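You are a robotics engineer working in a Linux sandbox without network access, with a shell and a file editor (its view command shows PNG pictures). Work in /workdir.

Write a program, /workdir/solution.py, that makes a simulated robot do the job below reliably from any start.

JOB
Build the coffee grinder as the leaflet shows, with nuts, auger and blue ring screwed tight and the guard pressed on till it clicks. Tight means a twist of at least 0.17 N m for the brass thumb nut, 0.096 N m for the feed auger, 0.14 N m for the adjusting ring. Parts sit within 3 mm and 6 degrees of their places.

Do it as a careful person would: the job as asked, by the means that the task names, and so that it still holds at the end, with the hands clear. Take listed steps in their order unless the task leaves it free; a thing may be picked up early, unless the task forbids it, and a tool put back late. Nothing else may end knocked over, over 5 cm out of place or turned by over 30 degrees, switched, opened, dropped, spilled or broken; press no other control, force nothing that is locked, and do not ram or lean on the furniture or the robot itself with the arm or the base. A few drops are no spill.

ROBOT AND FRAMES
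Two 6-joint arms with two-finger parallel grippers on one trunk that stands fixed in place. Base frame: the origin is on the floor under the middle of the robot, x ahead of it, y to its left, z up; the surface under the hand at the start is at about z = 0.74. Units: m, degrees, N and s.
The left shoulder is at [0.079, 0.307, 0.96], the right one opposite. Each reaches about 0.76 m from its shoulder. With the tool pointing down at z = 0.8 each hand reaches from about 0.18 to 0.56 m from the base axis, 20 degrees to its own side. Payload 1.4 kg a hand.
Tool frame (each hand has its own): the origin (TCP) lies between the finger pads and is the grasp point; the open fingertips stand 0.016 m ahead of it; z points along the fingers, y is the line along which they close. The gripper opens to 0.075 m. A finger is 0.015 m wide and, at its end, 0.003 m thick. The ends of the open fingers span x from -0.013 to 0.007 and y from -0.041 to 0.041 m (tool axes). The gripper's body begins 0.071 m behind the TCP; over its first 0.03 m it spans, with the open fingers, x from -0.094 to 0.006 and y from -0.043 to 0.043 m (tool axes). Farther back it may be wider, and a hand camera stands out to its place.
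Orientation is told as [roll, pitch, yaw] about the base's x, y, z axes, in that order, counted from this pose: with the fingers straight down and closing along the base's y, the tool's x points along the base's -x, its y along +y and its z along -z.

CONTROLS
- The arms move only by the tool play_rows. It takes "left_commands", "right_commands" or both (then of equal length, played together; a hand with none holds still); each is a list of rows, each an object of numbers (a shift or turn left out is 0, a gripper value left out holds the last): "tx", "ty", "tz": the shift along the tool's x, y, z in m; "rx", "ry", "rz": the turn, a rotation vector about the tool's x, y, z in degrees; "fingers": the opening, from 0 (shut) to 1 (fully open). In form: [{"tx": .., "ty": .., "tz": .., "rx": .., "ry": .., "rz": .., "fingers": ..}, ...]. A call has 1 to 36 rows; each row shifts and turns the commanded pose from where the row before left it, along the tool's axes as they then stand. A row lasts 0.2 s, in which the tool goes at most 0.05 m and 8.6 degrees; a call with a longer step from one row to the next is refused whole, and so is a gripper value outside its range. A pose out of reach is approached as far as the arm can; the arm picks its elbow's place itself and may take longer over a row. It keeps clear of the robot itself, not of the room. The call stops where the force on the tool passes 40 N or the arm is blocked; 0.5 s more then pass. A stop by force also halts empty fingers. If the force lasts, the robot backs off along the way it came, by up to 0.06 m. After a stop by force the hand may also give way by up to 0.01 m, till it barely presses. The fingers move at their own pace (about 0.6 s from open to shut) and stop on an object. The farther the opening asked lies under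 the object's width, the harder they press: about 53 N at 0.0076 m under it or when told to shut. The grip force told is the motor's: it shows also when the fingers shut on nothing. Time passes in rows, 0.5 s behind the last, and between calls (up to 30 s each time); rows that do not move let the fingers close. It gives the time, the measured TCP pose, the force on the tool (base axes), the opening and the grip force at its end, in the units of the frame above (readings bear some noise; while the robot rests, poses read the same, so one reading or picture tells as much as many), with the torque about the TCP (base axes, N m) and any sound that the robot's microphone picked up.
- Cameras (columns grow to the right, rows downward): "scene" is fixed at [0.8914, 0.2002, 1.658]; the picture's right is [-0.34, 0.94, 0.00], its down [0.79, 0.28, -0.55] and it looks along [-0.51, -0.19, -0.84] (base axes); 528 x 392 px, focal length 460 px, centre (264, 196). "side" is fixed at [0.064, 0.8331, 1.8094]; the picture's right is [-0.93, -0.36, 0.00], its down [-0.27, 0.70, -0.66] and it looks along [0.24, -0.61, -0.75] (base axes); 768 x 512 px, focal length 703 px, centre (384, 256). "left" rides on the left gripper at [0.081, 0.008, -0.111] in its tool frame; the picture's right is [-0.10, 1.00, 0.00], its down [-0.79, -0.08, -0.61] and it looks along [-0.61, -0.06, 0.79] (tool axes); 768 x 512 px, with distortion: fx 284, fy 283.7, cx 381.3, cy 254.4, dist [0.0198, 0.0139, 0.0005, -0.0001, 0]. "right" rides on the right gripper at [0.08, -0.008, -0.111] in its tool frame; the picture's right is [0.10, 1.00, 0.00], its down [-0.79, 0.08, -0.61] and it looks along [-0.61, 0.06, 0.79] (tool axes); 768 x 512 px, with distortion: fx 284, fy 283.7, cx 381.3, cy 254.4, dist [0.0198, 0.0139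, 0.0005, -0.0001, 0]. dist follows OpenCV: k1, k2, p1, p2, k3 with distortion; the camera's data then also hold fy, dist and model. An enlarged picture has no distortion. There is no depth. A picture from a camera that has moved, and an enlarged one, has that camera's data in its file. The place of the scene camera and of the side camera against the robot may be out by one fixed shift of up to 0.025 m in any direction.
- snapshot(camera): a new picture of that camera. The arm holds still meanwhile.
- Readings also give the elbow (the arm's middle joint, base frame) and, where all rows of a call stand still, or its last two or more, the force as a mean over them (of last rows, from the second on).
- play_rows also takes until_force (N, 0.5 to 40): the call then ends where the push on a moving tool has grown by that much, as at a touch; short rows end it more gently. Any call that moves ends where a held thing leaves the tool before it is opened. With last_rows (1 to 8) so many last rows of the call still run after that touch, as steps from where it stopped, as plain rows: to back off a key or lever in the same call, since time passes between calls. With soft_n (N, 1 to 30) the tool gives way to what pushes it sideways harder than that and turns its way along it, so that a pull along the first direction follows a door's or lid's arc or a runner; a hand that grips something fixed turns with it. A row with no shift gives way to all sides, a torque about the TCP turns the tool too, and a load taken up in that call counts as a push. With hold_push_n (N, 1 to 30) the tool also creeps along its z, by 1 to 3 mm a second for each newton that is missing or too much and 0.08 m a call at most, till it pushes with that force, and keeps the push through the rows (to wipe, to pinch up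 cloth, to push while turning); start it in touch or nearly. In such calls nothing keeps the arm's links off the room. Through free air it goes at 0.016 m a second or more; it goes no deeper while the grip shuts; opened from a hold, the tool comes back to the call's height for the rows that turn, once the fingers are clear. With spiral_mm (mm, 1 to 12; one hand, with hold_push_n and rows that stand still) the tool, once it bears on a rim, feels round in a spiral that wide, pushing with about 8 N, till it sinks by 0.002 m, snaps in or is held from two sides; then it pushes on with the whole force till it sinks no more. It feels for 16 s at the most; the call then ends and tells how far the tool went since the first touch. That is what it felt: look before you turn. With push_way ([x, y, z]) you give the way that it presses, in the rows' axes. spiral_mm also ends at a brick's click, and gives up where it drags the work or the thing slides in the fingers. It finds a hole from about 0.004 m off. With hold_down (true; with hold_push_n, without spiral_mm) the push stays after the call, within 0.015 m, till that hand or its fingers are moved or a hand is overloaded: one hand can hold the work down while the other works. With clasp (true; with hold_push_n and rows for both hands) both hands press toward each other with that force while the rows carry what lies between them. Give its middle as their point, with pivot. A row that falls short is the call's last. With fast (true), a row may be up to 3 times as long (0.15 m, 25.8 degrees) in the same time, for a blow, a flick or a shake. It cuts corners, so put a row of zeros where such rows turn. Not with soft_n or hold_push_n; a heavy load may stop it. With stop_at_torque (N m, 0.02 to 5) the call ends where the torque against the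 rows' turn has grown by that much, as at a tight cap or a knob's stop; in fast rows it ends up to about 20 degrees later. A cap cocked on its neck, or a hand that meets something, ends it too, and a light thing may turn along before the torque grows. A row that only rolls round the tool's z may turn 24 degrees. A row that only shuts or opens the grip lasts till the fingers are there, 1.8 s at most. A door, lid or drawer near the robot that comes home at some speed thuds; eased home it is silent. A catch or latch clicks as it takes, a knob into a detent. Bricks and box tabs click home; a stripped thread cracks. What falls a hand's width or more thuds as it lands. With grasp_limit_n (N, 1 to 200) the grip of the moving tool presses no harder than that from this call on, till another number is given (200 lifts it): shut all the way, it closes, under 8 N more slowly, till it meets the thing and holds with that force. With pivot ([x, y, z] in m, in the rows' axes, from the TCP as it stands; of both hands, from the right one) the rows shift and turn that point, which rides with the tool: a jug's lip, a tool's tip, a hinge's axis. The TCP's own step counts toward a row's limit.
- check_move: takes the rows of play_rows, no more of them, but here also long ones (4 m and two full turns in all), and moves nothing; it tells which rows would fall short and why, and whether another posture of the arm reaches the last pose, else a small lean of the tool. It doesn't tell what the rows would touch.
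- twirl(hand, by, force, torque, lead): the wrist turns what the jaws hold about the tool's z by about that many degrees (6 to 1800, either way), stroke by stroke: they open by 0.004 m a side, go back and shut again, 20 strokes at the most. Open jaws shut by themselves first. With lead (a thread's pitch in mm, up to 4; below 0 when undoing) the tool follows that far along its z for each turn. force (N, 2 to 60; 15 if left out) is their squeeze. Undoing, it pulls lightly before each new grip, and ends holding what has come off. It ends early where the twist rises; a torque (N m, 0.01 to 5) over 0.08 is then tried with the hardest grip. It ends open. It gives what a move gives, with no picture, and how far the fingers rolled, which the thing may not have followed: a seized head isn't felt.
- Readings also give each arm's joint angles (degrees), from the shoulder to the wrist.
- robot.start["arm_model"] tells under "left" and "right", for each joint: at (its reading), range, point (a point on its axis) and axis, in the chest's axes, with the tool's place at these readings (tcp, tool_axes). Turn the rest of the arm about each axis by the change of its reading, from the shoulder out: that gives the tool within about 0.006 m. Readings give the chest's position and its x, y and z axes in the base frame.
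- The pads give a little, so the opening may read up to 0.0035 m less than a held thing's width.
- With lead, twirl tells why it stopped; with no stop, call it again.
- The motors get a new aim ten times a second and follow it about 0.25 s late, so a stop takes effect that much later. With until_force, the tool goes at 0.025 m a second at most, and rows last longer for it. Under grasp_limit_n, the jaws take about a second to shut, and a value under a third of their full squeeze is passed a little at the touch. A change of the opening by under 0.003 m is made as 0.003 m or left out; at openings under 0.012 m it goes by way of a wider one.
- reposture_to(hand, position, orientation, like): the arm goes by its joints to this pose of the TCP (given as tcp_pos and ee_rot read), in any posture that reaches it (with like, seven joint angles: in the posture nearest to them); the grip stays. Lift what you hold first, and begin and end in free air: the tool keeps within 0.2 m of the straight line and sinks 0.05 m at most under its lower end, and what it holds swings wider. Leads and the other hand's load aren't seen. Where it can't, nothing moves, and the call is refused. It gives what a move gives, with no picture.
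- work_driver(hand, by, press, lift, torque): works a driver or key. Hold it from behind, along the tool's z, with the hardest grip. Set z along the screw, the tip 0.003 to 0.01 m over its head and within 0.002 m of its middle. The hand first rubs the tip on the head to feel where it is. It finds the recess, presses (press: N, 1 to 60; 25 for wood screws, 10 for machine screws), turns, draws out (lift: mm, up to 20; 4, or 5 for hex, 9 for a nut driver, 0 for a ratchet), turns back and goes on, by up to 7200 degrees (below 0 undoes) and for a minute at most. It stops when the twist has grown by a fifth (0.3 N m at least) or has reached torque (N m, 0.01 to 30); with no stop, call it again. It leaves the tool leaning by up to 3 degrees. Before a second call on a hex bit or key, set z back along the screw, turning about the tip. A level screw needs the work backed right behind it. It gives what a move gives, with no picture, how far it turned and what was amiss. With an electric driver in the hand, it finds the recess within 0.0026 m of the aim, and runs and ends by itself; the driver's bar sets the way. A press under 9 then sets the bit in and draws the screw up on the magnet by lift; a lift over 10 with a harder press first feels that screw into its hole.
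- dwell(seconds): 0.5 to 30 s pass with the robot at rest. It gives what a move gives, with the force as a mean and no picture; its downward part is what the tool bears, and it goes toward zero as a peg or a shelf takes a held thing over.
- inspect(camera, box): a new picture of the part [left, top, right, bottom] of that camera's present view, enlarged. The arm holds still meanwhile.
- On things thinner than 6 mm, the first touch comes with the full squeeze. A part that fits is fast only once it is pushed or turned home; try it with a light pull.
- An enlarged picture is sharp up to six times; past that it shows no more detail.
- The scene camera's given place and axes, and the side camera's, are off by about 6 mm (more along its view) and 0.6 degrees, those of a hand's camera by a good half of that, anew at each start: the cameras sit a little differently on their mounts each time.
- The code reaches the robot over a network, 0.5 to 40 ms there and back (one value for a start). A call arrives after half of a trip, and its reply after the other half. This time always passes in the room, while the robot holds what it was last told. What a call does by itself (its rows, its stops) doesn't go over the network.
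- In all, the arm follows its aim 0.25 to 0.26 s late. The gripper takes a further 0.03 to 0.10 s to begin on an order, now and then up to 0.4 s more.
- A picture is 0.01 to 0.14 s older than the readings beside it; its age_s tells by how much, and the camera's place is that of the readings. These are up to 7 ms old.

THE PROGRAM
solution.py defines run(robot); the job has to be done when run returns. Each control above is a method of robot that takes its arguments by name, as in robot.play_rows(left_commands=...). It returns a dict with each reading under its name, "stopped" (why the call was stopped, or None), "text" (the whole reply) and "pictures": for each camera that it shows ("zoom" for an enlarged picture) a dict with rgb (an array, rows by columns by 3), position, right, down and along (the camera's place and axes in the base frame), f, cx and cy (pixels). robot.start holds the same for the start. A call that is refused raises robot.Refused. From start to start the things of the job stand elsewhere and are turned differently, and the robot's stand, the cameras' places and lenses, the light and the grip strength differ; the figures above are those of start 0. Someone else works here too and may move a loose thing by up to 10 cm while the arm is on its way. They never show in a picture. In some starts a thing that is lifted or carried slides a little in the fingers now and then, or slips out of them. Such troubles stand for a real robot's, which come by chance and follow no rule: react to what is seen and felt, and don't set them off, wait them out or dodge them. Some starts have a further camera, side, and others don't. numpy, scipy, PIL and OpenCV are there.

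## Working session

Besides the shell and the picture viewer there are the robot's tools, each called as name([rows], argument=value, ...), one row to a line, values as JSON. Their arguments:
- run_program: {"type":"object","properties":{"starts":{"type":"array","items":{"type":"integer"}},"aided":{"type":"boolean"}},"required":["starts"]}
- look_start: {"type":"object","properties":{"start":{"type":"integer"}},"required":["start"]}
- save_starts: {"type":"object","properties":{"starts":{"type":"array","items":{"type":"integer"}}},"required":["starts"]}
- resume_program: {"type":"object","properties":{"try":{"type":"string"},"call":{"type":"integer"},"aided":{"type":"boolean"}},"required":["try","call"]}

Start 0 reads:
clock: 0.0
left_tcp_pos: [0.2933, 0.4101, 0.9616]
left_ee_rot: [0.6, 0.6, 0.3]
left_wrist_force: [1.8, -1.2, -0.4]
left_torque: [0.0, 0.0, 0.01]
left_opening: 0.075
left_grip_force: 0.1
left_joint angles: [-21.3, 6.2, 0.0, 102.4, 71.7, 90.8, -21.0]
left_elbow: [0.1051, 0.3171, 1.2219]
right_tcp_pos: [0.3201, -0.2281, 0.9651]
right_ee_rot: [0.3, 0.5, 0.2]
right_wrist_force: [-0.4, -0.6, 0.7]
right_torque: [-0.01, -0.03, 0.03]
right_opening: 0.075
right_grip_force: 0.0
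right_joint angles: [13.2, 9.2, 0.0, 98.1, 73.1, 89.6, 12.9]
right_elbow: [0.1209, -0.286, 1.221]
chest position: [-0.0, -0.0001, 0.9603]
chest axes: [[1.0, 0.0, 0.0], [0.0, 1.0, 0.0], [0.0, 0.0, 1.0]]
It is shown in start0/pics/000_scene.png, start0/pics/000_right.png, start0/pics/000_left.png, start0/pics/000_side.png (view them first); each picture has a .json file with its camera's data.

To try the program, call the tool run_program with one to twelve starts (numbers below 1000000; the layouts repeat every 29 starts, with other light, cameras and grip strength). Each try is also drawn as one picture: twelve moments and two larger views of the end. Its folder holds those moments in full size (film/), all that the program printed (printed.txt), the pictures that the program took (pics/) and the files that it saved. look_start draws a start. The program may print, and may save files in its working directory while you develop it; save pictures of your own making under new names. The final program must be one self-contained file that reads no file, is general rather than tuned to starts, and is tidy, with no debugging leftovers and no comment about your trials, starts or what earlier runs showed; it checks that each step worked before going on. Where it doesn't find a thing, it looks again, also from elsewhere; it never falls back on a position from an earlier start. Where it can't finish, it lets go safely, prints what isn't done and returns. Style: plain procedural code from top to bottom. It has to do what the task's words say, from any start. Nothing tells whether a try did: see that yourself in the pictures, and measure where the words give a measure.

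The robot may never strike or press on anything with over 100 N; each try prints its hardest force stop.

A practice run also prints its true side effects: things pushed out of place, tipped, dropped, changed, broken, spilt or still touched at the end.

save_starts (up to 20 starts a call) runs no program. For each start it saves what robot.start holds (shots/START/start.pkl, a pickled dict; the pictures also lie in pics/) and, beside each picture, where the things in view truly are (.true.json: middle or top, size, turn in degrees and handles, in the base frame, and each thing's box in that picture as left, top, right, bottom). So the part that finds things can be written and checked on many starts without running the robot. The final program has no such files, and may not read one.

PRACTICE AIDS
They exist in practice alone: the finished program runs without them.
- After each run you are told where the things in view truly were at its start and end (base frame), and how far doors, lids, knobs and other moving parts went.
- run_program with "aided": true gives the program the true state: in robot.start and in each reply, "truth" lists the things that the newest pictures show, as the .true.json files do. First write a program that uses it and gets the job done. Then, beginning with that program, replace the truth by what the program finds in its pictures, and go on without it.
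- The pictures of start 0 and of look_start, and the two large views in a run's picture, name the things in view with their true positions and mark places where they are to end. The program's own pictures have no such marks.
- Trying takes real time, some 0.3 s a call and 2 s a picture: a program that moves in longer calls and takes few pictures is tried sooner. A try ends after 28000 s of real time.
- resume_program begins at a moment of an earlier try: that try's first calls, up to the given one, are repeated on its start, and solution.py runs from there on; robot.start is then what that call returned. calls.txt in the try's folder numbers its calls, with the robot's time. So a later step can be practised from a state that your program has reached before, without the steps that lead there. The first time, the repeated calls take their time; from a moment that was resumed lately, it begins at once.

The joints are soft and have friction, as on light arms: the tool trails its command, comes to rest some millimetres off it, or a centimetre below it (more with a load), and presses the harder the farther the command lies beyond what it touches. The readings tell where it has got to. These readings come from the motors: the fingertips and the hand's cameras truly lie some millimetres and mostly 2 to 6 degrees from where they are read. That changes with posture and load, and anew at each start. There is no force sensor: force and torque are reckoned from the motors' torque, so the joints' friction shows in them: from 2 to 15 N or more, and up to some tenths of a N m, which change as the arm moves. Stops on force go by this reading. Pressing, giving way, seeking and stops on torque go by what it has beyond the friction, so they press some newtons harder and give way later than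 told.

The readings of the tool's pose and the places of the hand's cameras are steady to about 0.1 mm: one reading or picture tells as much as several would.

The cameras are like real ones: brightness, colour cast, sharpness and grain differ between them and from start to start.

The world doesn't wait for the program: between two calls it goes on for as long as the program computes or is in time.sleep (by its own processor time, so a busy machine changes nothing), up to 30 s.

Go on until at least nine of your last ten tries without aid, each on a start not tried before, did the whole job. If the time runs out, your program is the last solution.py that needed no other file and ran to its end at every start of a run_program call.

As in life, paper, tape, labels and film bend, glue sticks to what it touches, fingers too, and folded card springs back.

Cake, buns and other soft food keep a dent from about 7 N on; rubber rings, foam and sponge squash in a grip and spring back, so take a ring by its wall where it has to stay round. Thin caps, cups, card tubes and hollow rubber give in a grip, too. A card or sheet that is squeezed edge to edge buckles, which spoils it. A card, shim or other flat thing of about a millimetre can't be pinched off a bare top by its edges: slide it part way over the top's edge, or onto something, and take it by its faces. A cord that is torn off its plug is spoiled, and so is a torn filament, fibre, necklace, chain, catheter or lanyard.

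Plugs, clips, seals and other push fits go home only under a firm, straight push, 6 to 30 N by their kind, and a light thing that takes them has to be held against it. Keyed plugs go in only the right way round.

```bash
cd /workdir; ls -laR . | head -50; nproc; free -g; python3 -c "import cv2, scipy, numpy; print(cv2.__version__, scipy.__version__, numpy.__version__)"; pip list 2>/dev/null
```

```text
.:
total 16
drwxr-xr-x  4 agent agent 4096 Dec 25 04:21 .
drwxr-xr-x 22 root  root  4096 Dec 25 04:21 ..
drwxr-xr-x  2 agent agent 4096 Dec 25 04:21 pics
drwxr-xr-x  3 agent agent 4096 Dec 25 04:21 start0

./pics:
total 8
drwxr-xr-x 2 agent agent 4096 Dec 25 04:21 .
drwxr-xr-x 4 agent agent 4096 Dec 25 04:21 ..

./start0:
total 12
drwxr-xr-x 3 agent agent 4096 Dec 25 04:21 .
drwxr-xr-x 4 agent agent 4096 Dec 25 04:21 ..
drwxr-xr-x 2 agent agent 4096 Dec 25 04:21 pics

./start0/pics:
total 2044
drwxr-xr-x 2 agent agent   4096 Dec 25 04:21 .
drwxr-xr-x 3 agent agent   4096 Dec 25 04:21 ..
-rw-r--r-- 1 agent agent    276 Jan  1  1970 000_left.json
-rw-r--r-- 1 agent agent 496743 Jan  1  1970 000_left.png
-rw-r--r-- 1 agent agent    273 Jan  1  1970 000_right.json
-rw-r--r-- 1 agent agent 513935 Jan  1  1970 000_right.png
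-rw-r--r-- 1 agent agent    197 Jan  1  1970 000_scene.json
-rw-r--r-- 1 agent agent 365505 Jan  1  1970 000_scene.png
-rw-r--r-- 1 agent agent    197 Jan  1  1970 000_side.json
-rw-r--r-- 1 agent agent 682960 Jan  1  1970 000_side.png
2
               total        used        free      shared  buff/cache   available
Mem:               3           0           3           0           0           3
Swap:              0           0           0
4.12.0 1.16.1 2.3.5
```

View /workdir/start0/pics/000_scene.png

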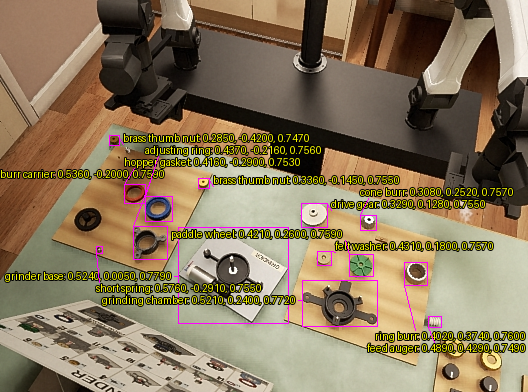

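View /workdir/start0/pics/000_side.png

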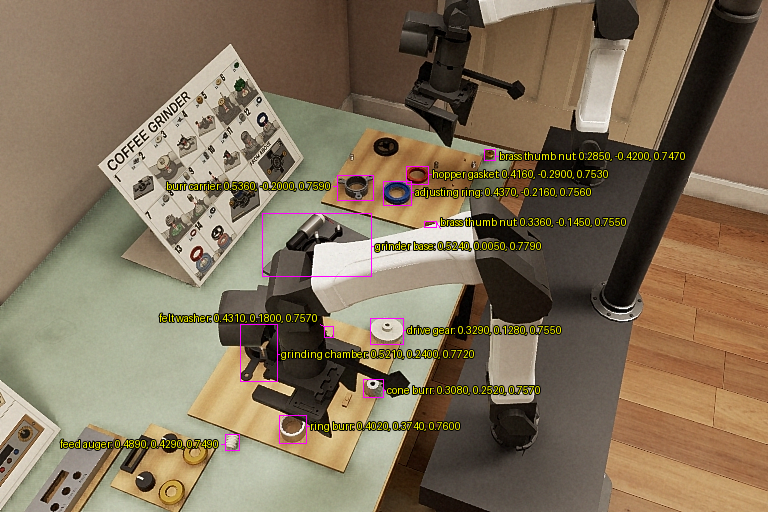

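View /workdir/start0/pics/000_right.png

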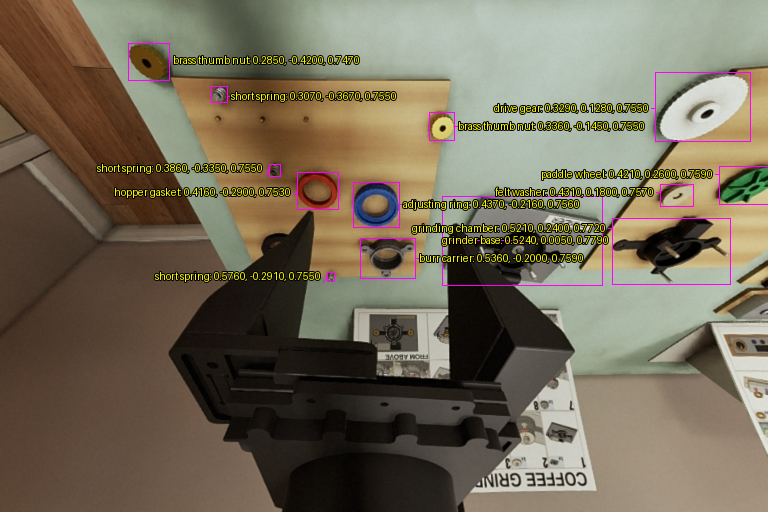

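View /workdir/start0/pics/000_left.png

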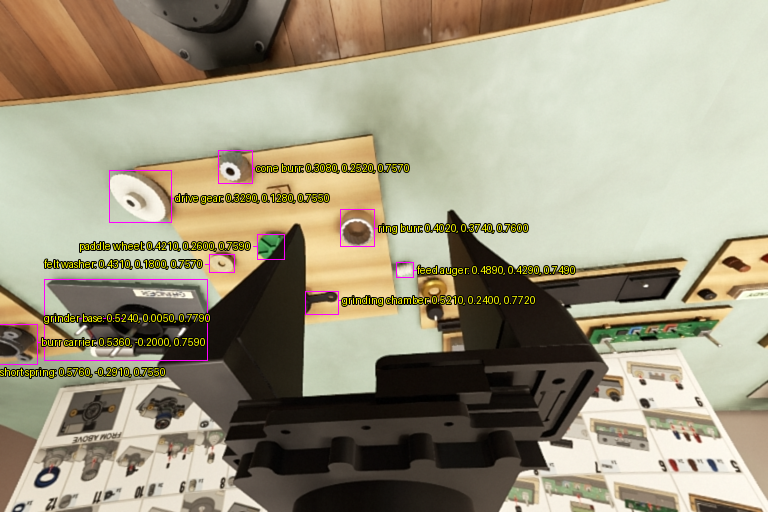

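save_starts(starts=[0,1,2,3,4,5,6,7,8,9,10,11,12,13,14,15,16,17,18,19])

```text
shots/0: start.pkl, pics/000_scene.true.json, pics/000_right.true.json, pics/000_left.true.json, pics/000_side.true.json
shots/1: start.pkl, pics/000_scene.true.json, pics/000_right.true.json, pics/000_left.true.json, pics/000_side.true.json
shots/2: start.pkl, pics/000_scene.true.json, pics/000_right.true.json, pics/000_left.true.json, pics/000_side.true.json
shots/3: start.pkl, pics/000_scene.true.json, pics/000_right.true.json, pics/000_left.true.json, pics/000_side.true.json
shots/4: start.pkl, pics/000_scene.true.json, pics/000_right.true.json, pics/000_left.true.json, pics/000_side.true.json
shots/5: start.pkl, pics/000_scene.true.json, pics/000_right.true.json, pics/000_left.true.json, pics/000_side.true.json
shots/6: start.pkl, pics/000_scene.true.json, pics/000_right.true.json, pics/000_left.true.json, pics/000_side.true.json
shots/7: start.pkl, pics/000_scene.true.json, pics/000_right.true.json, pics/000_left.true.json, pics/000_side.true.json
shots/8: start.pkl, pics/000_scene.true.json, pics/000_right.true.json, pics/000_left.true.json, pics/000_side.true.json
shots/9: start.pkl, pics/000_scene.true.json, pics/000_right.true.json, pics/000_left.true.json, pics/000_side.true.json
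shots/10: start.pkl, pics/000_scene.true.json, pics/000_right.true.json, pics/000_left.true.json, pics/000_side.true.json
shots/11: start.pkl, pics/000_scene.true.json, pics/000_right.true.json, pics/000_left.true.json, pics/000_side.true.json
shots/12: start.pkl, pics/000_scene.true.json, pics/000_right.true.json, pics/000_left.true.json, pics/000_side.true.json
shots/13: start.pkl, pics/000_scene.true.json, pics/000_right.true.json, pics/000_left.true.json, pics/000_side.true.json
shots/14: start.pkl, pics/000_scene.true.json, pics/000_right.true.json, pics/000_left.true.json, pics/000_side.true.json
shots/15: start.pkl, pics/000_scene.true.json, pics/000_right.true.json, pics/000_left.true.json, pics/000_side.true.json
shots/16: start.pkl, pics/000_scene.true.json, pics/000_right.true.json, pics/000_left.true.json, pics/000_side.true.json
shots/17: start.pkl, pics/000_scene.true.json, pics/000_right.true.json, pics/000_left.true.json, pics/000_side.true.json
shots/18: start.pkl, pics/000_scene.true.json, pics/000_right.true.json, pics/000_left.true.json, pics/000_side.true.json
shots/19: start.pkl, pics/000_scene.true.json, pics/000_right.true.json, pics/000_left.true.json, pics/000_side.true.json
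```

save_starts(starts=[20,21,22,23,24,25,26,27,28])

```text
shots/20: start.pkl, pics/000_scene.true.json, pics/000_right.true.json, pics/000_left.true.json, pics/000_side.true.json
shots/21: start.pkl, pics/000_scene.true.json, pics/000_right.true.json, pics/000_left.true.json, pics/000_side.true.json
shots/22: start.pkl, pics/000_scene.true.json, pics/000_right.true.json, pics/000_left.true.json, pics/000_side.true.json
shots/23: start.pkl, pics/000_scene.true.json, pics/000_right.true.json, pics/000_left.true.json, pics/000_side.true.json
shots/24: start.pkl, pics/000_scene.true.json, pics/000_right.true.json, pics/000_left.true.json, pics/000_side.true.json
shots/25: start.pkl, pics/000_scene.true.json, pics/000_right.true.json, pics/000_left.true.json, pics/000_side.true.json
shots/26: start.pkl, pics/000_scene.true.json, pics/000_right.true.json, pics/000_left.true.json, pics/000_side.true.json
shots/27: start.pkl, pics/000_scene.true.json, pics/000_right.true.json, pics/000_left.true.json, pics/000_side.true.json
shots/28: start.pkl, pics/000_scene.true.json, pics/000_right.true.json, pics/000_left.true.json, pics/000_side.true.json
```

```bash
cd /workdir; python3 -c "
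import pickle, json
s=pickle.load(open('shots/0/start.pkl','rb'))
for k,v in s.items():
    if k=='pictures':
        for c,p in v.items(): print(c,{kk:(vv if kk!='rgb' else vv.shape) for kk,vv in p.items()})
    else: print(k,repr(v))
"; for f in shots/0/pics/*{left,right,side}.true.json; do echo; echo $f; cat $f; done
```

```text
stopped None
text 'clock: 0.0\nleft_tcp_pos: [0.2933, 0.4101, 0.9616]\nleft_ee_rot: [0.6, 0.6, 0.3]\nleft_wrist_force: [1.8, -1.2, -0.4]\nleft_torque: [0.0, 0.0, 0.01]\nleft_opening: 0.075\nleft_grip_force: 0.1\nleft_joint angles: [-21.3, 6.2, 0.0, 102.4, 71.7, 90.8, -21.0]\nleft_elbow: [0.1051, 0.3171, 1.2219]\nright_tcp_pos: [0.3201, -0.2281, 0.9651]\nright_ee_rot: [0.3, 0.5, 0.2]\nright_wrist_force: [-0.4, -0.6, 0.7]\nright_torque: [-0.01, -0.03, 0.03]\nright_opening: 0.075\nright_grip_force: 0.0\nright_joint angles: [13.2, 9.2, 0.0, 98.1, 73.1, 89.6, 12.9]\nright_elbow: [0.1209, -0.286, 1.221]\nchest position: [-0.0, -0.0001, 0.9603]\nchest axes: [[1.0, 0.0, 0.0], [0.0, 1.0, 0.0], [0.0, 0.0, 1.0]]'
clock 0.0
left_tcp_pos [0.2933, 0.4101, 0.9616]
left_ee_rot [0.6, 0.6, 0.3]
left_wrist_force [1.8, -1.2, -0.4]
left_torque [0.0, 0.0, 0.01]
left_opening 0.075
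left_grip_force 0.1
left_joint angles [-21.3, 6.2, 0.0, 102.4, 71.7, 90.8, -21.0]
left_elbow [0.1051, 0.3171, 1.2219]
right_tcp_pos [0.3201, -0.2281, 0.9651]
right_ee_rot [0.3, 0.5, 0.2]
right_wrist_force [-0.4, -0.6, 0.7]
right_torque [-0.01, -0.03, 0.03]
right_opening 0.075
right_grip_force 0.0
right_joint angles [13.2, 9.2, 0.0, 98.1, 73.1, 89.6, 12.9]
right_elbow [0.1209, -0.286, 1.221]
chest position [-0.0, -0.0001, 0.9603]
chest axes [[1.0, 0.0, 0.0], [0.0, 1.0, 0.0], [0.0, 0.0, 1.0]]
scene {'position': array([0.8914, 0.2002, 1.658 ]), 'right': array([-0.3393,  0.9407,  0.    ]), 'down': array([ 0.7882,  0.2843, -0.5459]), 'along': array([-0.5135, -0.1852, -0.8379]), 'f': 460.1, 'cx': 264.0, 'cy': 196.0, 'age_s': 0.026, 'rgb': (392, 528, 3)}
right {'position': array([ 0.239 , -0.2371,  1.0768]), 'right': array([-0.1002,  0.995 ,  0.0054]), 'down': array([0.7913, 0.0764, 0.6066]), 'along': array([ 0.6031,  0.065 , -0.795 ]), 'f': 284.0, 'cx': 381.3, 'cy': 254.4, 'fy': 283.7, 'dist': array([ 0.0198,  0.0139,  0.0005, -0.0001,  0.    ]), 'model': 'radial', 'age_s': 0.038, 'rgb': (512, 768, 3)}
left {'position': array([0.2132, 0.4167, 1.0726]), 'right': array([0.0939, 0.9955, 0.0101]), 'down': array([ 0.7928, -0.0809,  0.604 ]), 'along': array([ 0.6022, -0.0487, -0.7969]), 'f': 284.0, 'cx': 381.3, 'cy': 254.4, 'fy': 283.7, 'dist': array([ 0.0198,  0.0139,  0.0005, -0.0001,  0.    ]), 'model': 'radial', 'age_s': 0.023, 'rgb': (512, 768, 3)}
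side {'position': array([0.064 , 0.8331, 1.8094]), 'right': array([-0.9331, -0.3595,  0.    ]), 'down': array([-0.2713,  0.7043, -0.656 ]), 'along': array([ 0.2358, -0.6122, -0.7547]), 'f': 703.4, 'cx': 384.0, 'cy': 256.0, 'age_s': 0.033, 'rgb': (512, 768, 3)}
arm_model {'left': {'at': [-21.25, 6.16, 0.0, 102.42, 71.73, 90.79, -20.97], 'range': [[-148.0, 173.0], [-88.0, 118.0], [0.0, 0.0], [2.0, 175.0], [-88.0, 88.0], [2.0, 178.0], [-118.0, 118.0]], 'point': [[0.06, 0.3, -0.0409], [0.0786, 0.3072, 0.0], [0.0786, 0.3072, 0.0], [0.105, 0.3175, 0.2625], [0.3393, 0.4086, 0.2413], [0.3757, 0.4228, 0.1671], [0.3386, 0.4089, 0.132]], 'axis': [[0.0, 0.0, -1.0], [-0.3625, 0.932, 0.0], [0.0, 0.0, 0.0], [-0.3625, 0.932, 0.0], [-0.3625, 0.932, 0.0], [0.932, 0.3625, -0.0053], [0.01, -0.011, 0.9999]], 'slides': [False, False, False, False, False, False, False], 'tcp': [0.2933, 0.4101, 0.0015], 'tool_axes': [[-0.9999, -0.0049, 0.0099], [-0.0048, 0.9999, 0.011], [-0.01, 0.011, -0.9999]]}, 'right': {'at': [13.16, 9.22, 0.0, 98.07, 73.09, 89.61, 12.92], 'range': [[-148.0, 173.0], [-88.0, 118.0], [0.0, 0.0], [2.0, 175.0], [-88.0, 88.0], [2.0, 178.0], [-118.0, 118.0]], 'point': [[0.06, -0.3, -0.0409], [0.0795, -0.2954, 0.0], [0.0795, -0.2954, 0.0], [0.1206, -0.2858, 0.2606], [0.3658, -0.2284, 0.2451], [0.4038, -0.2196, 0.1708], [0.365, -0.2284, 0.1358]], 'axis': [[0.0, 0.0, 1.0], [-0.2278, 0.9737, 0.0], [0.0, 0.0, 0.0], [-0.2278, 0.9737, 0.0], [-0.2278, 0.9737, 0.0], [-0.9737, -0.2278, 0.0066], [-0.008, 0.0052, -1.0]], 'slides': [False, False, False, False, False, False, False], 'tcp': [0.32, -0.2279, 0.0051], 'tool_axes': [[-1.0, -0.0042, 0.008], [-0.0041, 1.0, 0.0052], [-0.008, 0.0052, -1.0]]}}

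shots/0/pics/000_left.true.json
{"time_s": 0.0, "things": [{"name": "grinder base", "centre": [0.524, 0.005, 0.779], "size": [0.19, 0.14, 0.078], "yaw": -103.0, "tilt": 0, "foot_top_z": [0.74, 0.818], "box": [44, 279, 207, 360]}, {"name": "drive gear", "centre": [0.329, 0.128, 0.755], "size": [0.061, 0.061, 0.019], "yaw": 47.0, "tilt": 12, "foot_top_z": [0.737, 0.773], "box": [109, 170, 171, 222]}, {"name": "grinding chamber", "centre": [0.521, 0.24, 0.772], "size": [0.158, 0.099, 0.049], "yaw": -90.0, "tilt": 0, "foot_top_z": [0.748, 0.797], "box": [305, 291, 338, 314]}, {"name": "felt washer", "centre": [0.431, 0.18, 0.757], "size": [0.03, 0.03, 0.005], "yaw": -90.0, "tilt": 0, "foot_top_z": [0.755, 0.76], "box": [209, 254, 234, 272]}, {"name": "paddle wheel", "centre": [0.421, 0.26, 0.759], "size": [0.05, 0.05, 0.008], "yaw": -90.0, "tilt": 0, "foot_top_z": [0.755, 0.763], "box": [257, 234, 284, 259]}, {"name": "cone burr", "centre": [0.308, 0.252, 0.757], "size": [0.034, 0.034, 0.018], "yaw": 65.0, "tilt": 0, "foot_top_z": [0.748, 0.765], "box": [218, 150, 252, 183]}, {"name": "short spring", "centre": [0.307, -0.367, 0.755], "size": [0.01, 0.01, 0.014], "yaw": -58.0, "tilt": 0, "foot_top_z": [0.748, 0.762]}, {"name": "short spring", "centre": [0.386, -0.335, 0.755], "size": [0.01, 0.01, 0.014], "yaw": 170.0, "tilt": 0, "foot_top_z": [0.748, 0.762]}, {"name": "short spring", "centre": [0.576, -0.291, 0.755], "size": [0.01, 0.01, 0.014], "yaw": -106.0, "tilt": 0, "foot_top_z": [0.748, 0.762], "box": [-33, 360, -14, 371]}, {"name": "burr carrier", "centre": [0.536, -0.2, 0.759], "size": [0.08, 0.072, 0.023], "yaw": -90.0, "tilt": 0, "foot_top_z": [0.748, 0.771], "box": [-34, 324, 37, 364]}, {"name": "ring burr", "centre": [0.402, 0.374, 0.76], "size": [0.043, 0.043, 0.024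], "yaw": -159.0, "tilt": 0, "foot_top_z": [0.748, 0.772], "box": [340, 209, 374, 246]}, {"name": "hopper gasket", "centre": [0.416, -0.29, 0.753], "size": [0.049, 0.049, 0.01], "yaw": -90.0, "tilt": 0, "foot_top_z": [0.748, 0.758]}, {"name": "brass thumb nut", "centre": [0.336, -0.145, 0.755], "size": [0.025, 0.025, 0.015], "yaw": 131.0, "tilt": 0, "foot_top_z": [0.748, 0.763]}, {"name": "brass thumb nut", "centre": [0.285, -0.42, 0.747], "size": [0.025, 0.025, 0.015], "yaw": 51.0, "tilt": 0, "foot_top_z": [0.74, 0.755]}, {"name": "feed auger", "centre": [0.489, 0.429, 0.749], "size": [0.019, 0.019, 0.022], "yaw": -169.0, "tilt": 90, "foot_top_z": [0.736, 0.761], "box": [396, 262, 413, 277]}, {"name": "adjusting ring", "centre": [0.437, -0.216, 0.756], "size": [0.06, 0.06, 0.016], "yaw": -179.0, "tilt": 0, "foot_top_z": [0.748, 0.764]}]}
shots/0/pics/000_right.true.json
{"time_s": 0.0, "things": [{"name": "grinder base", "centre": [0.524, 0.005, 0.779], "size": [0.19, 0.14, 0.078], "yaw": -103.0, "tilt": 0, "foot_top_z": [0.74, 0.818], "box": [442, 196, 602, 285]}, {"name": "drive gear", "centre": [0.329, 0.128, 0.755], "size": [0.061, 0.061, 0.019], "yaw": 47.0, "tilt": 12, "foot_top_z": [0.737, 0.773], "box": [655, 72, 750, 141]}, {"name": "grinding chamber", "centre": [0.521, 0.24, 0.772], "size": [0.158, 0.099, 0.049], "yaw": -90.0, "tilt": 0, "foot_top_z": [0.748, 0.797], "box": [612, 218, 730, 284]}, {"name": "felt washer", "centre": [0.431, 0.18, 0.757], "size": [0.03, 0.03, 0.005], "yaw": -90.0, "tilt": 0, "foot_top_z": [0.755, 0.76], "box": [660, 184, 693, 206]}, {"name": "paddle wheel", "centre": [0.421, 0.26, 0.759], "size": [0.05, 0.05, 0.008], "yaw": -90.0, "tilt": 0, "foot_top_z": [0.755, 0.763], "box": [719, 166, 785, 204]}, {"name": "cone burr", "centre":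 [0.308, 0.252, 0.757], "size": [0.034, 0.034, 0.018], "yaw": 65.0, "tilt": 0, "foot_top_z": [0.748, 0.765]}, {"name": "short spring", "centre": [0.307, -0.367, 0.755], "size": [0.01, 0.01, 0.014], "yaw": -58.0, "tilt": 0, "foot_top_z": [0.748, 0.762], "box": [211, 86, 227, 102]}, {"name": "short spring", "centre": [0.386, -0.335, 0.755], "size": [0.01, 0.01, 0.014], "yaw": 170.0, "tilt": 0, "foot_top_z": [0.748, 0.762], "box": [269, 164, 280, 176]}, {"name": "short spring", "centre": [0.576, -0.291, 0.755], "size": [0.01, 0.01, 0.014], "yaw": -106.0, "tilt": 0, "foot_top_z": [0.748, 0.762], "box": [327, 272, 334, 281]}, {"name": "burr carrier", "centre": [0.536, -0.2, 0.759], "size": [0.08, 0.072, 0.023], "yaw": -90.0, "tilt": 0, "foot_top_z": [0.748, 0.771], "box": [360, 238, 415, 278]}, {"name": "ring burr", "centre": [0.402, 0.374, 0.76], "size": [0.043, 0.043, 0.024], "yaw": -159.0, "tilt": 0, "foot_top_z": [0.748, 0.772]}, {"name": "hopper gasket", "centre": [0.416, -0.29, 0.753], "size": [0.049, 0.049, 0.01], "yaw": -90.0, "tilt": 0, "foot_top_z": [0.748, 0.758], "box": [297, 172, 338, 209]}, {"name": "brass thumb nut", "centre": [0.336, -0.145, 0.755], "size": [0.025, 0.025, 0.015], "yaw": 131.0, "tilt": 0, "foot_top_z": [0.748, 0.763], "box": [429, 112, 454, 140]}, {"name": "brass thumb nut", "centre": [0.285, -0.42, 0.747], "size": [0.025, 0.025, 0.015], "yaw": 51.0, "tilt": 0, "foot_top_z": [0.74, 0.755], "box": [128, 43, 169, 80]}, {"name": "feed auger", "centre": [0.489, 0.429, 0.749], "size": [0.019, 0.019, 0.022], "yaw": -169.0, "tilt": 90, "foot_top_z": [0.736, 0.761]}, {"name": "adjusting ring", "centre": [0.437, -0.216, 0.756], "size": [0.06, 0.06, 0.016], "yaw": -179.0, "tilt": 0, "foot_top_z": [0.748, 0.764], "box": [353, 182, 399, 227]}]}
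shots/0/pics/000_side.true.json
{"time_s": 0.0, "things": [{"name": "grinder base", "centre": [0.524, 0.005, 0.779], "size": [0.19, 0.14, 0.078], "yaw": -103.0, "tilt": 0, "foot_top_z": [0.74, 0.818], "box": [262, 213, 371, 276]}, {"name": "drive gear", "centre": [0.329, 0.128, 0.755], "size": [0.061, 0.061, 0.019], "yaw": 47.0, "tilt": 12, "foot_top_z": [0.737, 0.773], "box": [370, 318, 403, 344]}, {"name": "grinding chamber", "centre": [0.521, 0.24, 0.772], "size": [0.158, 0.099, 0.049], "yaw": -90.0, "tilt": 0, "foot_top_z": [0.748, 0.797], "box": [240, 324, 277, 381]}, {"name": "felt washer", "centre": [0.431, 0.18, 0.757], "size": [0.03, 0.03, 0.005], "yaw": -90.0, "tilt": 0, "foot_top_z": [0.755, 0.76], "box": [324, 326, 333, 337]}, {"name": "paddle wheel", "centre": [0.421, 0.26, 0.759], "size": [0.05, 0.05, 0.008], "yaw": -90.0, "tilt": 0, "foot_top_z": [0.755, 0.763]}, {"name": "cone burr", "centre": [0.308, 0.252, 0.757], "size": [0.034, 0.034, 0.018], "yaw": 65.0, "tilt": 0, "foot_top_z": [0.748, 0.765], "box": [363, 379, 383, 397]}, {"name": "short spring", "centre": [0.307, -0.367, 0.755], "size": [0.01, 0.01, 0.014], "yaw": -58.0, "tilt": 0, "foot_top_z": [0.748, 0.762]}, {"name": "short spring", "centre": [0.386, -0.335, 0.755], "size": [0.01, 0.01, 0.014], "yaw": 170.0, "tilt": 0, "foot_top_z": [0.748, 0.762]}, {"name": "short spring", "centre": [0.576, -0.291, 0.755], "size": [0.01, 0.01, 0.014], "yaw": -106.0, "tilt": 0, "foot_top_z": [0.748, 0.762]}, {"name": "burr carrier", "centre": [0.536, -0.2, 0.759], "size": [0.08, 0.072, 0.023], "yaw": -90.0, "tilt": 0, "foot_top_z": [0.748, 0.771], "box": [337, 175, 373, 200]}, {"name": "ring burr", "centre": [0.402, 0.374, 0.76], "size": [0.043, 0.043, 0.024], "yaw": -159.0, "tilt": 0, "foot_top_z": [0.748, 0.772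], "box": [279, 415, 306, 443]}, {"name": "hopper gasket", "centre": [0.416, -0.29, 0.753], "size": [0.049, 0.049, 0.01], "yaw": -90.0, "tilt": 0, "foot_top_z": [0.748, 0.758], "box": [406, 166, 428, 184]}, {"name": "brass thumb nut", "centre": [0.336, -0.145, 0.755], "size": [0.025, 0.025, 0.015], "yaw": 131.0, "tilt": 0, "foot_top_z": [0.748, 0.763], "box": [424, 221, 436, 227]}, {"name": "brass thumb nut", "centre": [0.285, -0.42, 0.747], "size": [0.025, 0.025, 0.015], "yaw": 51.0, "tilt": 0, "foot_top_z": [0.74, 0.755], "box": [484, 149, 495, 160]}, {"name": "feed auger", "centre": [0.489, 0.429, 0.749], "size": [0.019, 0.019, 0.022], "yaw": -169.0, "tilt": 90, "foot_top_z": [0.736, 0.761], "box": [225, 434, 239, 450]}, {"name": "adjusting ring", "centre": [0.437, -0.216, 0.756], "size": [0.06, 0.06, 0.016], "yaw": -179.0, "tilt": 0, "foot_top_z": [0.748, 0.764], "box": [383, 181, 411, 205]}]}
```

```bash
cd /workdir; cat > solution.py <<'EOF'
def run(robot):
    print([m for m in dir(robot) if not m.startswith('_')])
    print(robot.start.get('truth'))
    r = robot.inspect(camera='side', box=[90, 35, 320, 295])
    print(r['text'])
    print({k:(v if k!='rgb' else v.shape) for k,v in r['pictures']['zoom'].items()})
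    robot.inspect(camera='side', box=[100, 120, 228, 205])
    robot.inspect(camera='side', box=[180, 50, 308, 135])
    robot.inspect(camera='side', box=[140, 200, 268, 285])
    robot.inspect(camera='side', box=[190, 120, 318, 205])
    robot.inspect(camera='scene', box=[170, 220, 300, 330])
    robot.inspect(camera='scene', box=[290, 195, 440, 340])
    robot.inspect(camera='scene', box=[60, 130, 220, 270])
    robot.inspect(camera='right', box=[170, 70, 470, 290])
    robot.inspect(camera='right', box=[430, 180, 620, 300])
    robot.inspect(camera='left', box=[100, 130, 420, 320])
EOF
```

```text
(no output)
```

run_program(starts=[0], aided=true)

```text
start 0: the program ran to its end; ended at 1 s after 11 calls; force stops 0; side effects: none; picture: runs/003_start0/film.png
truly, at the start (base frame, m): grinder base middle [0.524, 0.005, 0.779], turned -103.0 degrees; drive gear middle [0.329, 0.128, 0.755], turned 47.0 degrees; grinding chamber middle [0.521, 0.24, 0.772], turned -90.0 degrees; felt washer middle [0.431, 0.18, 0.757], turned -90.0 degrees; paddle wheel middle [0.421, 0.26, 0.759], turned -90.0 degrees; cone burr middle [0.308, 0.252, 0.757], turned 65.0 degrees; short spring middle [0.307, -0.367, 0.755], turned -58.0 degrees; short spring middle [0.386, -0.335, 0.755], turned 170.0 degrees; short spring middle [0.576, -0.291, 0.755], turned -106.0 degrees; burr carrier middle [0.536, -0.2, 0.759], turned -90.0 degrees; ring burr middle [0.402, 0.374, 0.76], turned -159.0 degrees; hopper gasket middle [0.416, -0.29, 0.753], turned -90.0 degrees; brass thumb nut middle [0.336, -0.145, 0.755], turned 131.0 degrees; brass thumb nut middle [0.285, -0.42, 0.747], turned 51.0 degrees; feed auger middle [0.489, 0.429, 0.749], turned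 -169.0 degrees; adjusting ring middle [0.437, -0.216, 0.756], turned -179.0 degrees
truly, at the end (base frame, m): grinder base middle [0.524, 0.005, 0.779], turned -103.0 degrees; drive gear middle [0.329, 0.128, 0.755], turned 47.0 degrees; grinding chamber middle [0.521, 0.24, 0.772], turned -90.0 degrees; felt washer middle [0.431, 0.18, 0.757], turned -90.0 degrees; paddle wheel middle [0.421, 0.26, 0.759], turned -90.0 degrees; cone burr middle [0.308, 0.252, 0.757], turned 65.0 degrees; short spring middle [0.307, -0.367, 0.755], turned -58.0 degrees; short spring middle [0.386, -0.335, 0.755], turned 170.0 degrees; short spring middle [0.576, -0.291, 0.755], turned -106.0 degrees; burr carrier middle [0.536, -0.2, 0.759], turned -90.0 degrees; ring burr middle [0.402, 0.374, 0.76], turned -159.0 degrees; hopper gasket middle [0.416, -0.29, 0.753], turned -90.0 degrees; brass thumb nut middle [0.336, -0.145, 0.755], turned 131.0 degrees; brass thumb nut middle [0.285, -0.42, 0.747], turned 51.0 degrees; feed auger middle [0.489, 0.429, 0.749], turned -169.0 degrees; adjusting ring middle [0.437, -0.216, 0.756], turned -179.0 degrees
0, 'foot_top_z': [0.74, 0.818]}, {'name': 'drive gear', 'centre': [0.329, 0.128, 0.755], 'size': [0.061, 0.061, 0.019], 'yaw': 47.0, 'tilt': 12, 'foot_top_z': [0.737, 0.773]}, {'name': 'grinding chamber', 'centre': [0.521, 0.24, 0.772], 'size': [0.158, 0.099, 0.049], 'yaw': -90.0, 'tilt': 0, 'foot_top_z': [0.748, 0.797]}, {'name': 'felt washer', 'centre': [0.431, 0.18, 0.757], 'size': [0.03, 0.03, 0.005], 'yaw': -90.0, 'tilt': 0, 'foot_top_z': [0.755, 0.76]}, {'name': 'paddle wheel', 'centre': [0.421, 0.26, 0.759], 'size': [0.05, 0.05, 0.008], 'yaw': -90.0, 'tilt': 0, 'foot_top_z': [0.755, 0.763]}, {'name': 'cone burr', 'centre':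 [0.308, 0.252, 0.757], 'size': [0.034, 0.034, 0.018], 'yaw': 65.0, 'tilt': 0, 'foot_top_z': [0.748, 0.765]}, {'name': 'short spring', 'centre': [0.307, -0.367, 0.755], 'size': [0.01, 0.01, 0.014], 'yaw': -58.0, 'tilt': 0, 'foot_top_z': [0.748, 0.762]}, {'name': 'short spring', 'centre': [0.386, -0.335, 0.755], 'size': [0.01, 0.01, 0.014], 'yaw': 170.0, 'tilt': 0, 'foot_top_z': [0.748, 0.762]}, {'name': 'short spring', 'centre': [0.576, -0.291, 0.755], 'size': [0.01, 0.01, 0.014], 'yaw': -106.0, 'tilt': 0, 'foot_top_z': [0.748, 0.762]}, {'name': 'burr carrier', 'centre': [0.536, -0.2, 0.759], 'size': [0.08, 0.072, 0.023], 'yaw': -90.0, 'tilt': 0, 'foot_top_z': [0.748, 0.771]}, {'name': 'ring burr', 'centre': [0.402, 0.374, 0.76], 'size': [0.043, 0.043, 0.024], 'yaw': -159.0, 'tilt': 0, 'foot_top_z': [0.748, 0.772]}, {'name': 'hopper gasket', 'centre': [0.416, -0.29, 0.753], 'size': [0.049, 0.049, 0.01], 'yaw': -90.0, 'tilt': 0, 'foot_top_z': [0.748, 0.758]}, {'name': 'brass thumb nut', 'centre': [0.336, -0.145, 0.755], 'size': [0.025, 0.025, 0.015], 'yaw': 131.0, 'tilt': 0, 'foot_top_z': [0.748, 0.763]}, {'name': 'brass thumb nut', 'centre': [0.285, -0.42, 0.747], 'size': [0.025, 0.025, 0.015], 'yaw': 51.0, 'tilt': 0, 'foot_top_z': [0.74, 0.755]}, {'name': 'feed auger', 'centre': [0.489, 0.429, 0.749], 'size': [0.019, 0.019, 0.022], 'yaw': -169.0, 'tilt': 90, 'foot_top_z': [0.736, 0.761]}, {'name': 'adjusting ring', 'centre': [0.437, -0.216, 0.756], 'size': [0.06, 0.06, 0.016], 'yaw': -179.0, 'tilt': 0, 'foot_top_z': [0.748, 0.764]}]
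1.97 times; it has an f, cx and cy of its own
{'position': array([0.064 , 0.8331, 1.8094]), 'right': array([-0.9331, -0.3595,  0.    ]), 'down': array([-0.2713,  0.7043, -0.656 ]), 'along': array([ 0.2358, -0.6122, -0.7547]), 'f': 1385.1, 'cx': 736.5, 'cy': 435.2, 'age_s': 0.043, 'rgb': (512, 768, 3)}
```

```bash
cd /workdir; ls -R runs/003_start0; cat runs/003_start0/calls.txt; head -c 600 runs/003_start0/printed.txt; ls runs
```

```text
runs/003_start0:
calls.txt
film
film.png
pics
printed.txt
solution.py

runs/003_start0/film:
00_0s.png
01_0s.png
02_0s.png
03_0s.png
04_0s.png
05_0s.png
06_1s.png
07_1s.png
08_1s.png
09_1s.png
10_1s.png
11_1s.png

runs/003_start0/pics:
000_left.json
000_left.png
000_right.json
000_right.png
000_scene.json
000_scene.png
000_side.json
000_side.png
001_zoom.json
001_zoom.png
002_zoom.json
002_zoom.png
003_zoom.json
003_zoom.png
004_zoom.json
004_zoom.png
005_zoom.json
005_zoom.png
006_zoom.json
006_zoom.png
007_zoom.json
007_zoom.png
008_zoom.json
008_zoom.png
009_zoom.json
009_zoom.png
010_zoom.json
010_zoom.png
011_zoom.json
011_zoom.png
1 0.1 s inspect
2 0.2 s inspect
3 0.2 s inspect
4 0.3 s inspect
5 0.3 s inspect
6 0.4 s inspect
7 0.5 s inspect
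8 0.5 s inspect
9 0.5 s inspect
10 0.6 s inspect
11 0.7 s inspect
['Refused', 'start']
[{'name': 'grinder base', 'centre': [0.524, 0.005, 0.779], 'size': [0.19, 0.14, 0.078], 'yaw': -103.0, 'tilt': 0, 'foot_top_z': [0.74, 0.818]}, {'name': 'drive gear', 'centre': [0.329, 0.128, 0.755], 'size': [0.061, 0.061, 0.019], 'yaw': 47.0, 'tilt': 12, 'foot_top_z': [0.737, 0.773]}, {'name': 'grinding chamber', 'centre': [0.521, 0.24, 0.772], 'size': [0.158, 0.099, 0.049], 'yaw': -90.0, 'tilt': 0, 'foot_top_z': [0.748, 0.797]}, {'name': 'felt washer', 'centre': [0.431, 0.18, 0.757], 'size': [0.03, 0.03, 0.005], 'yaw': -90.0, 'tilt': 0, 'foot_top_z': [0.755, 0.76]}, {'na003_start0
```

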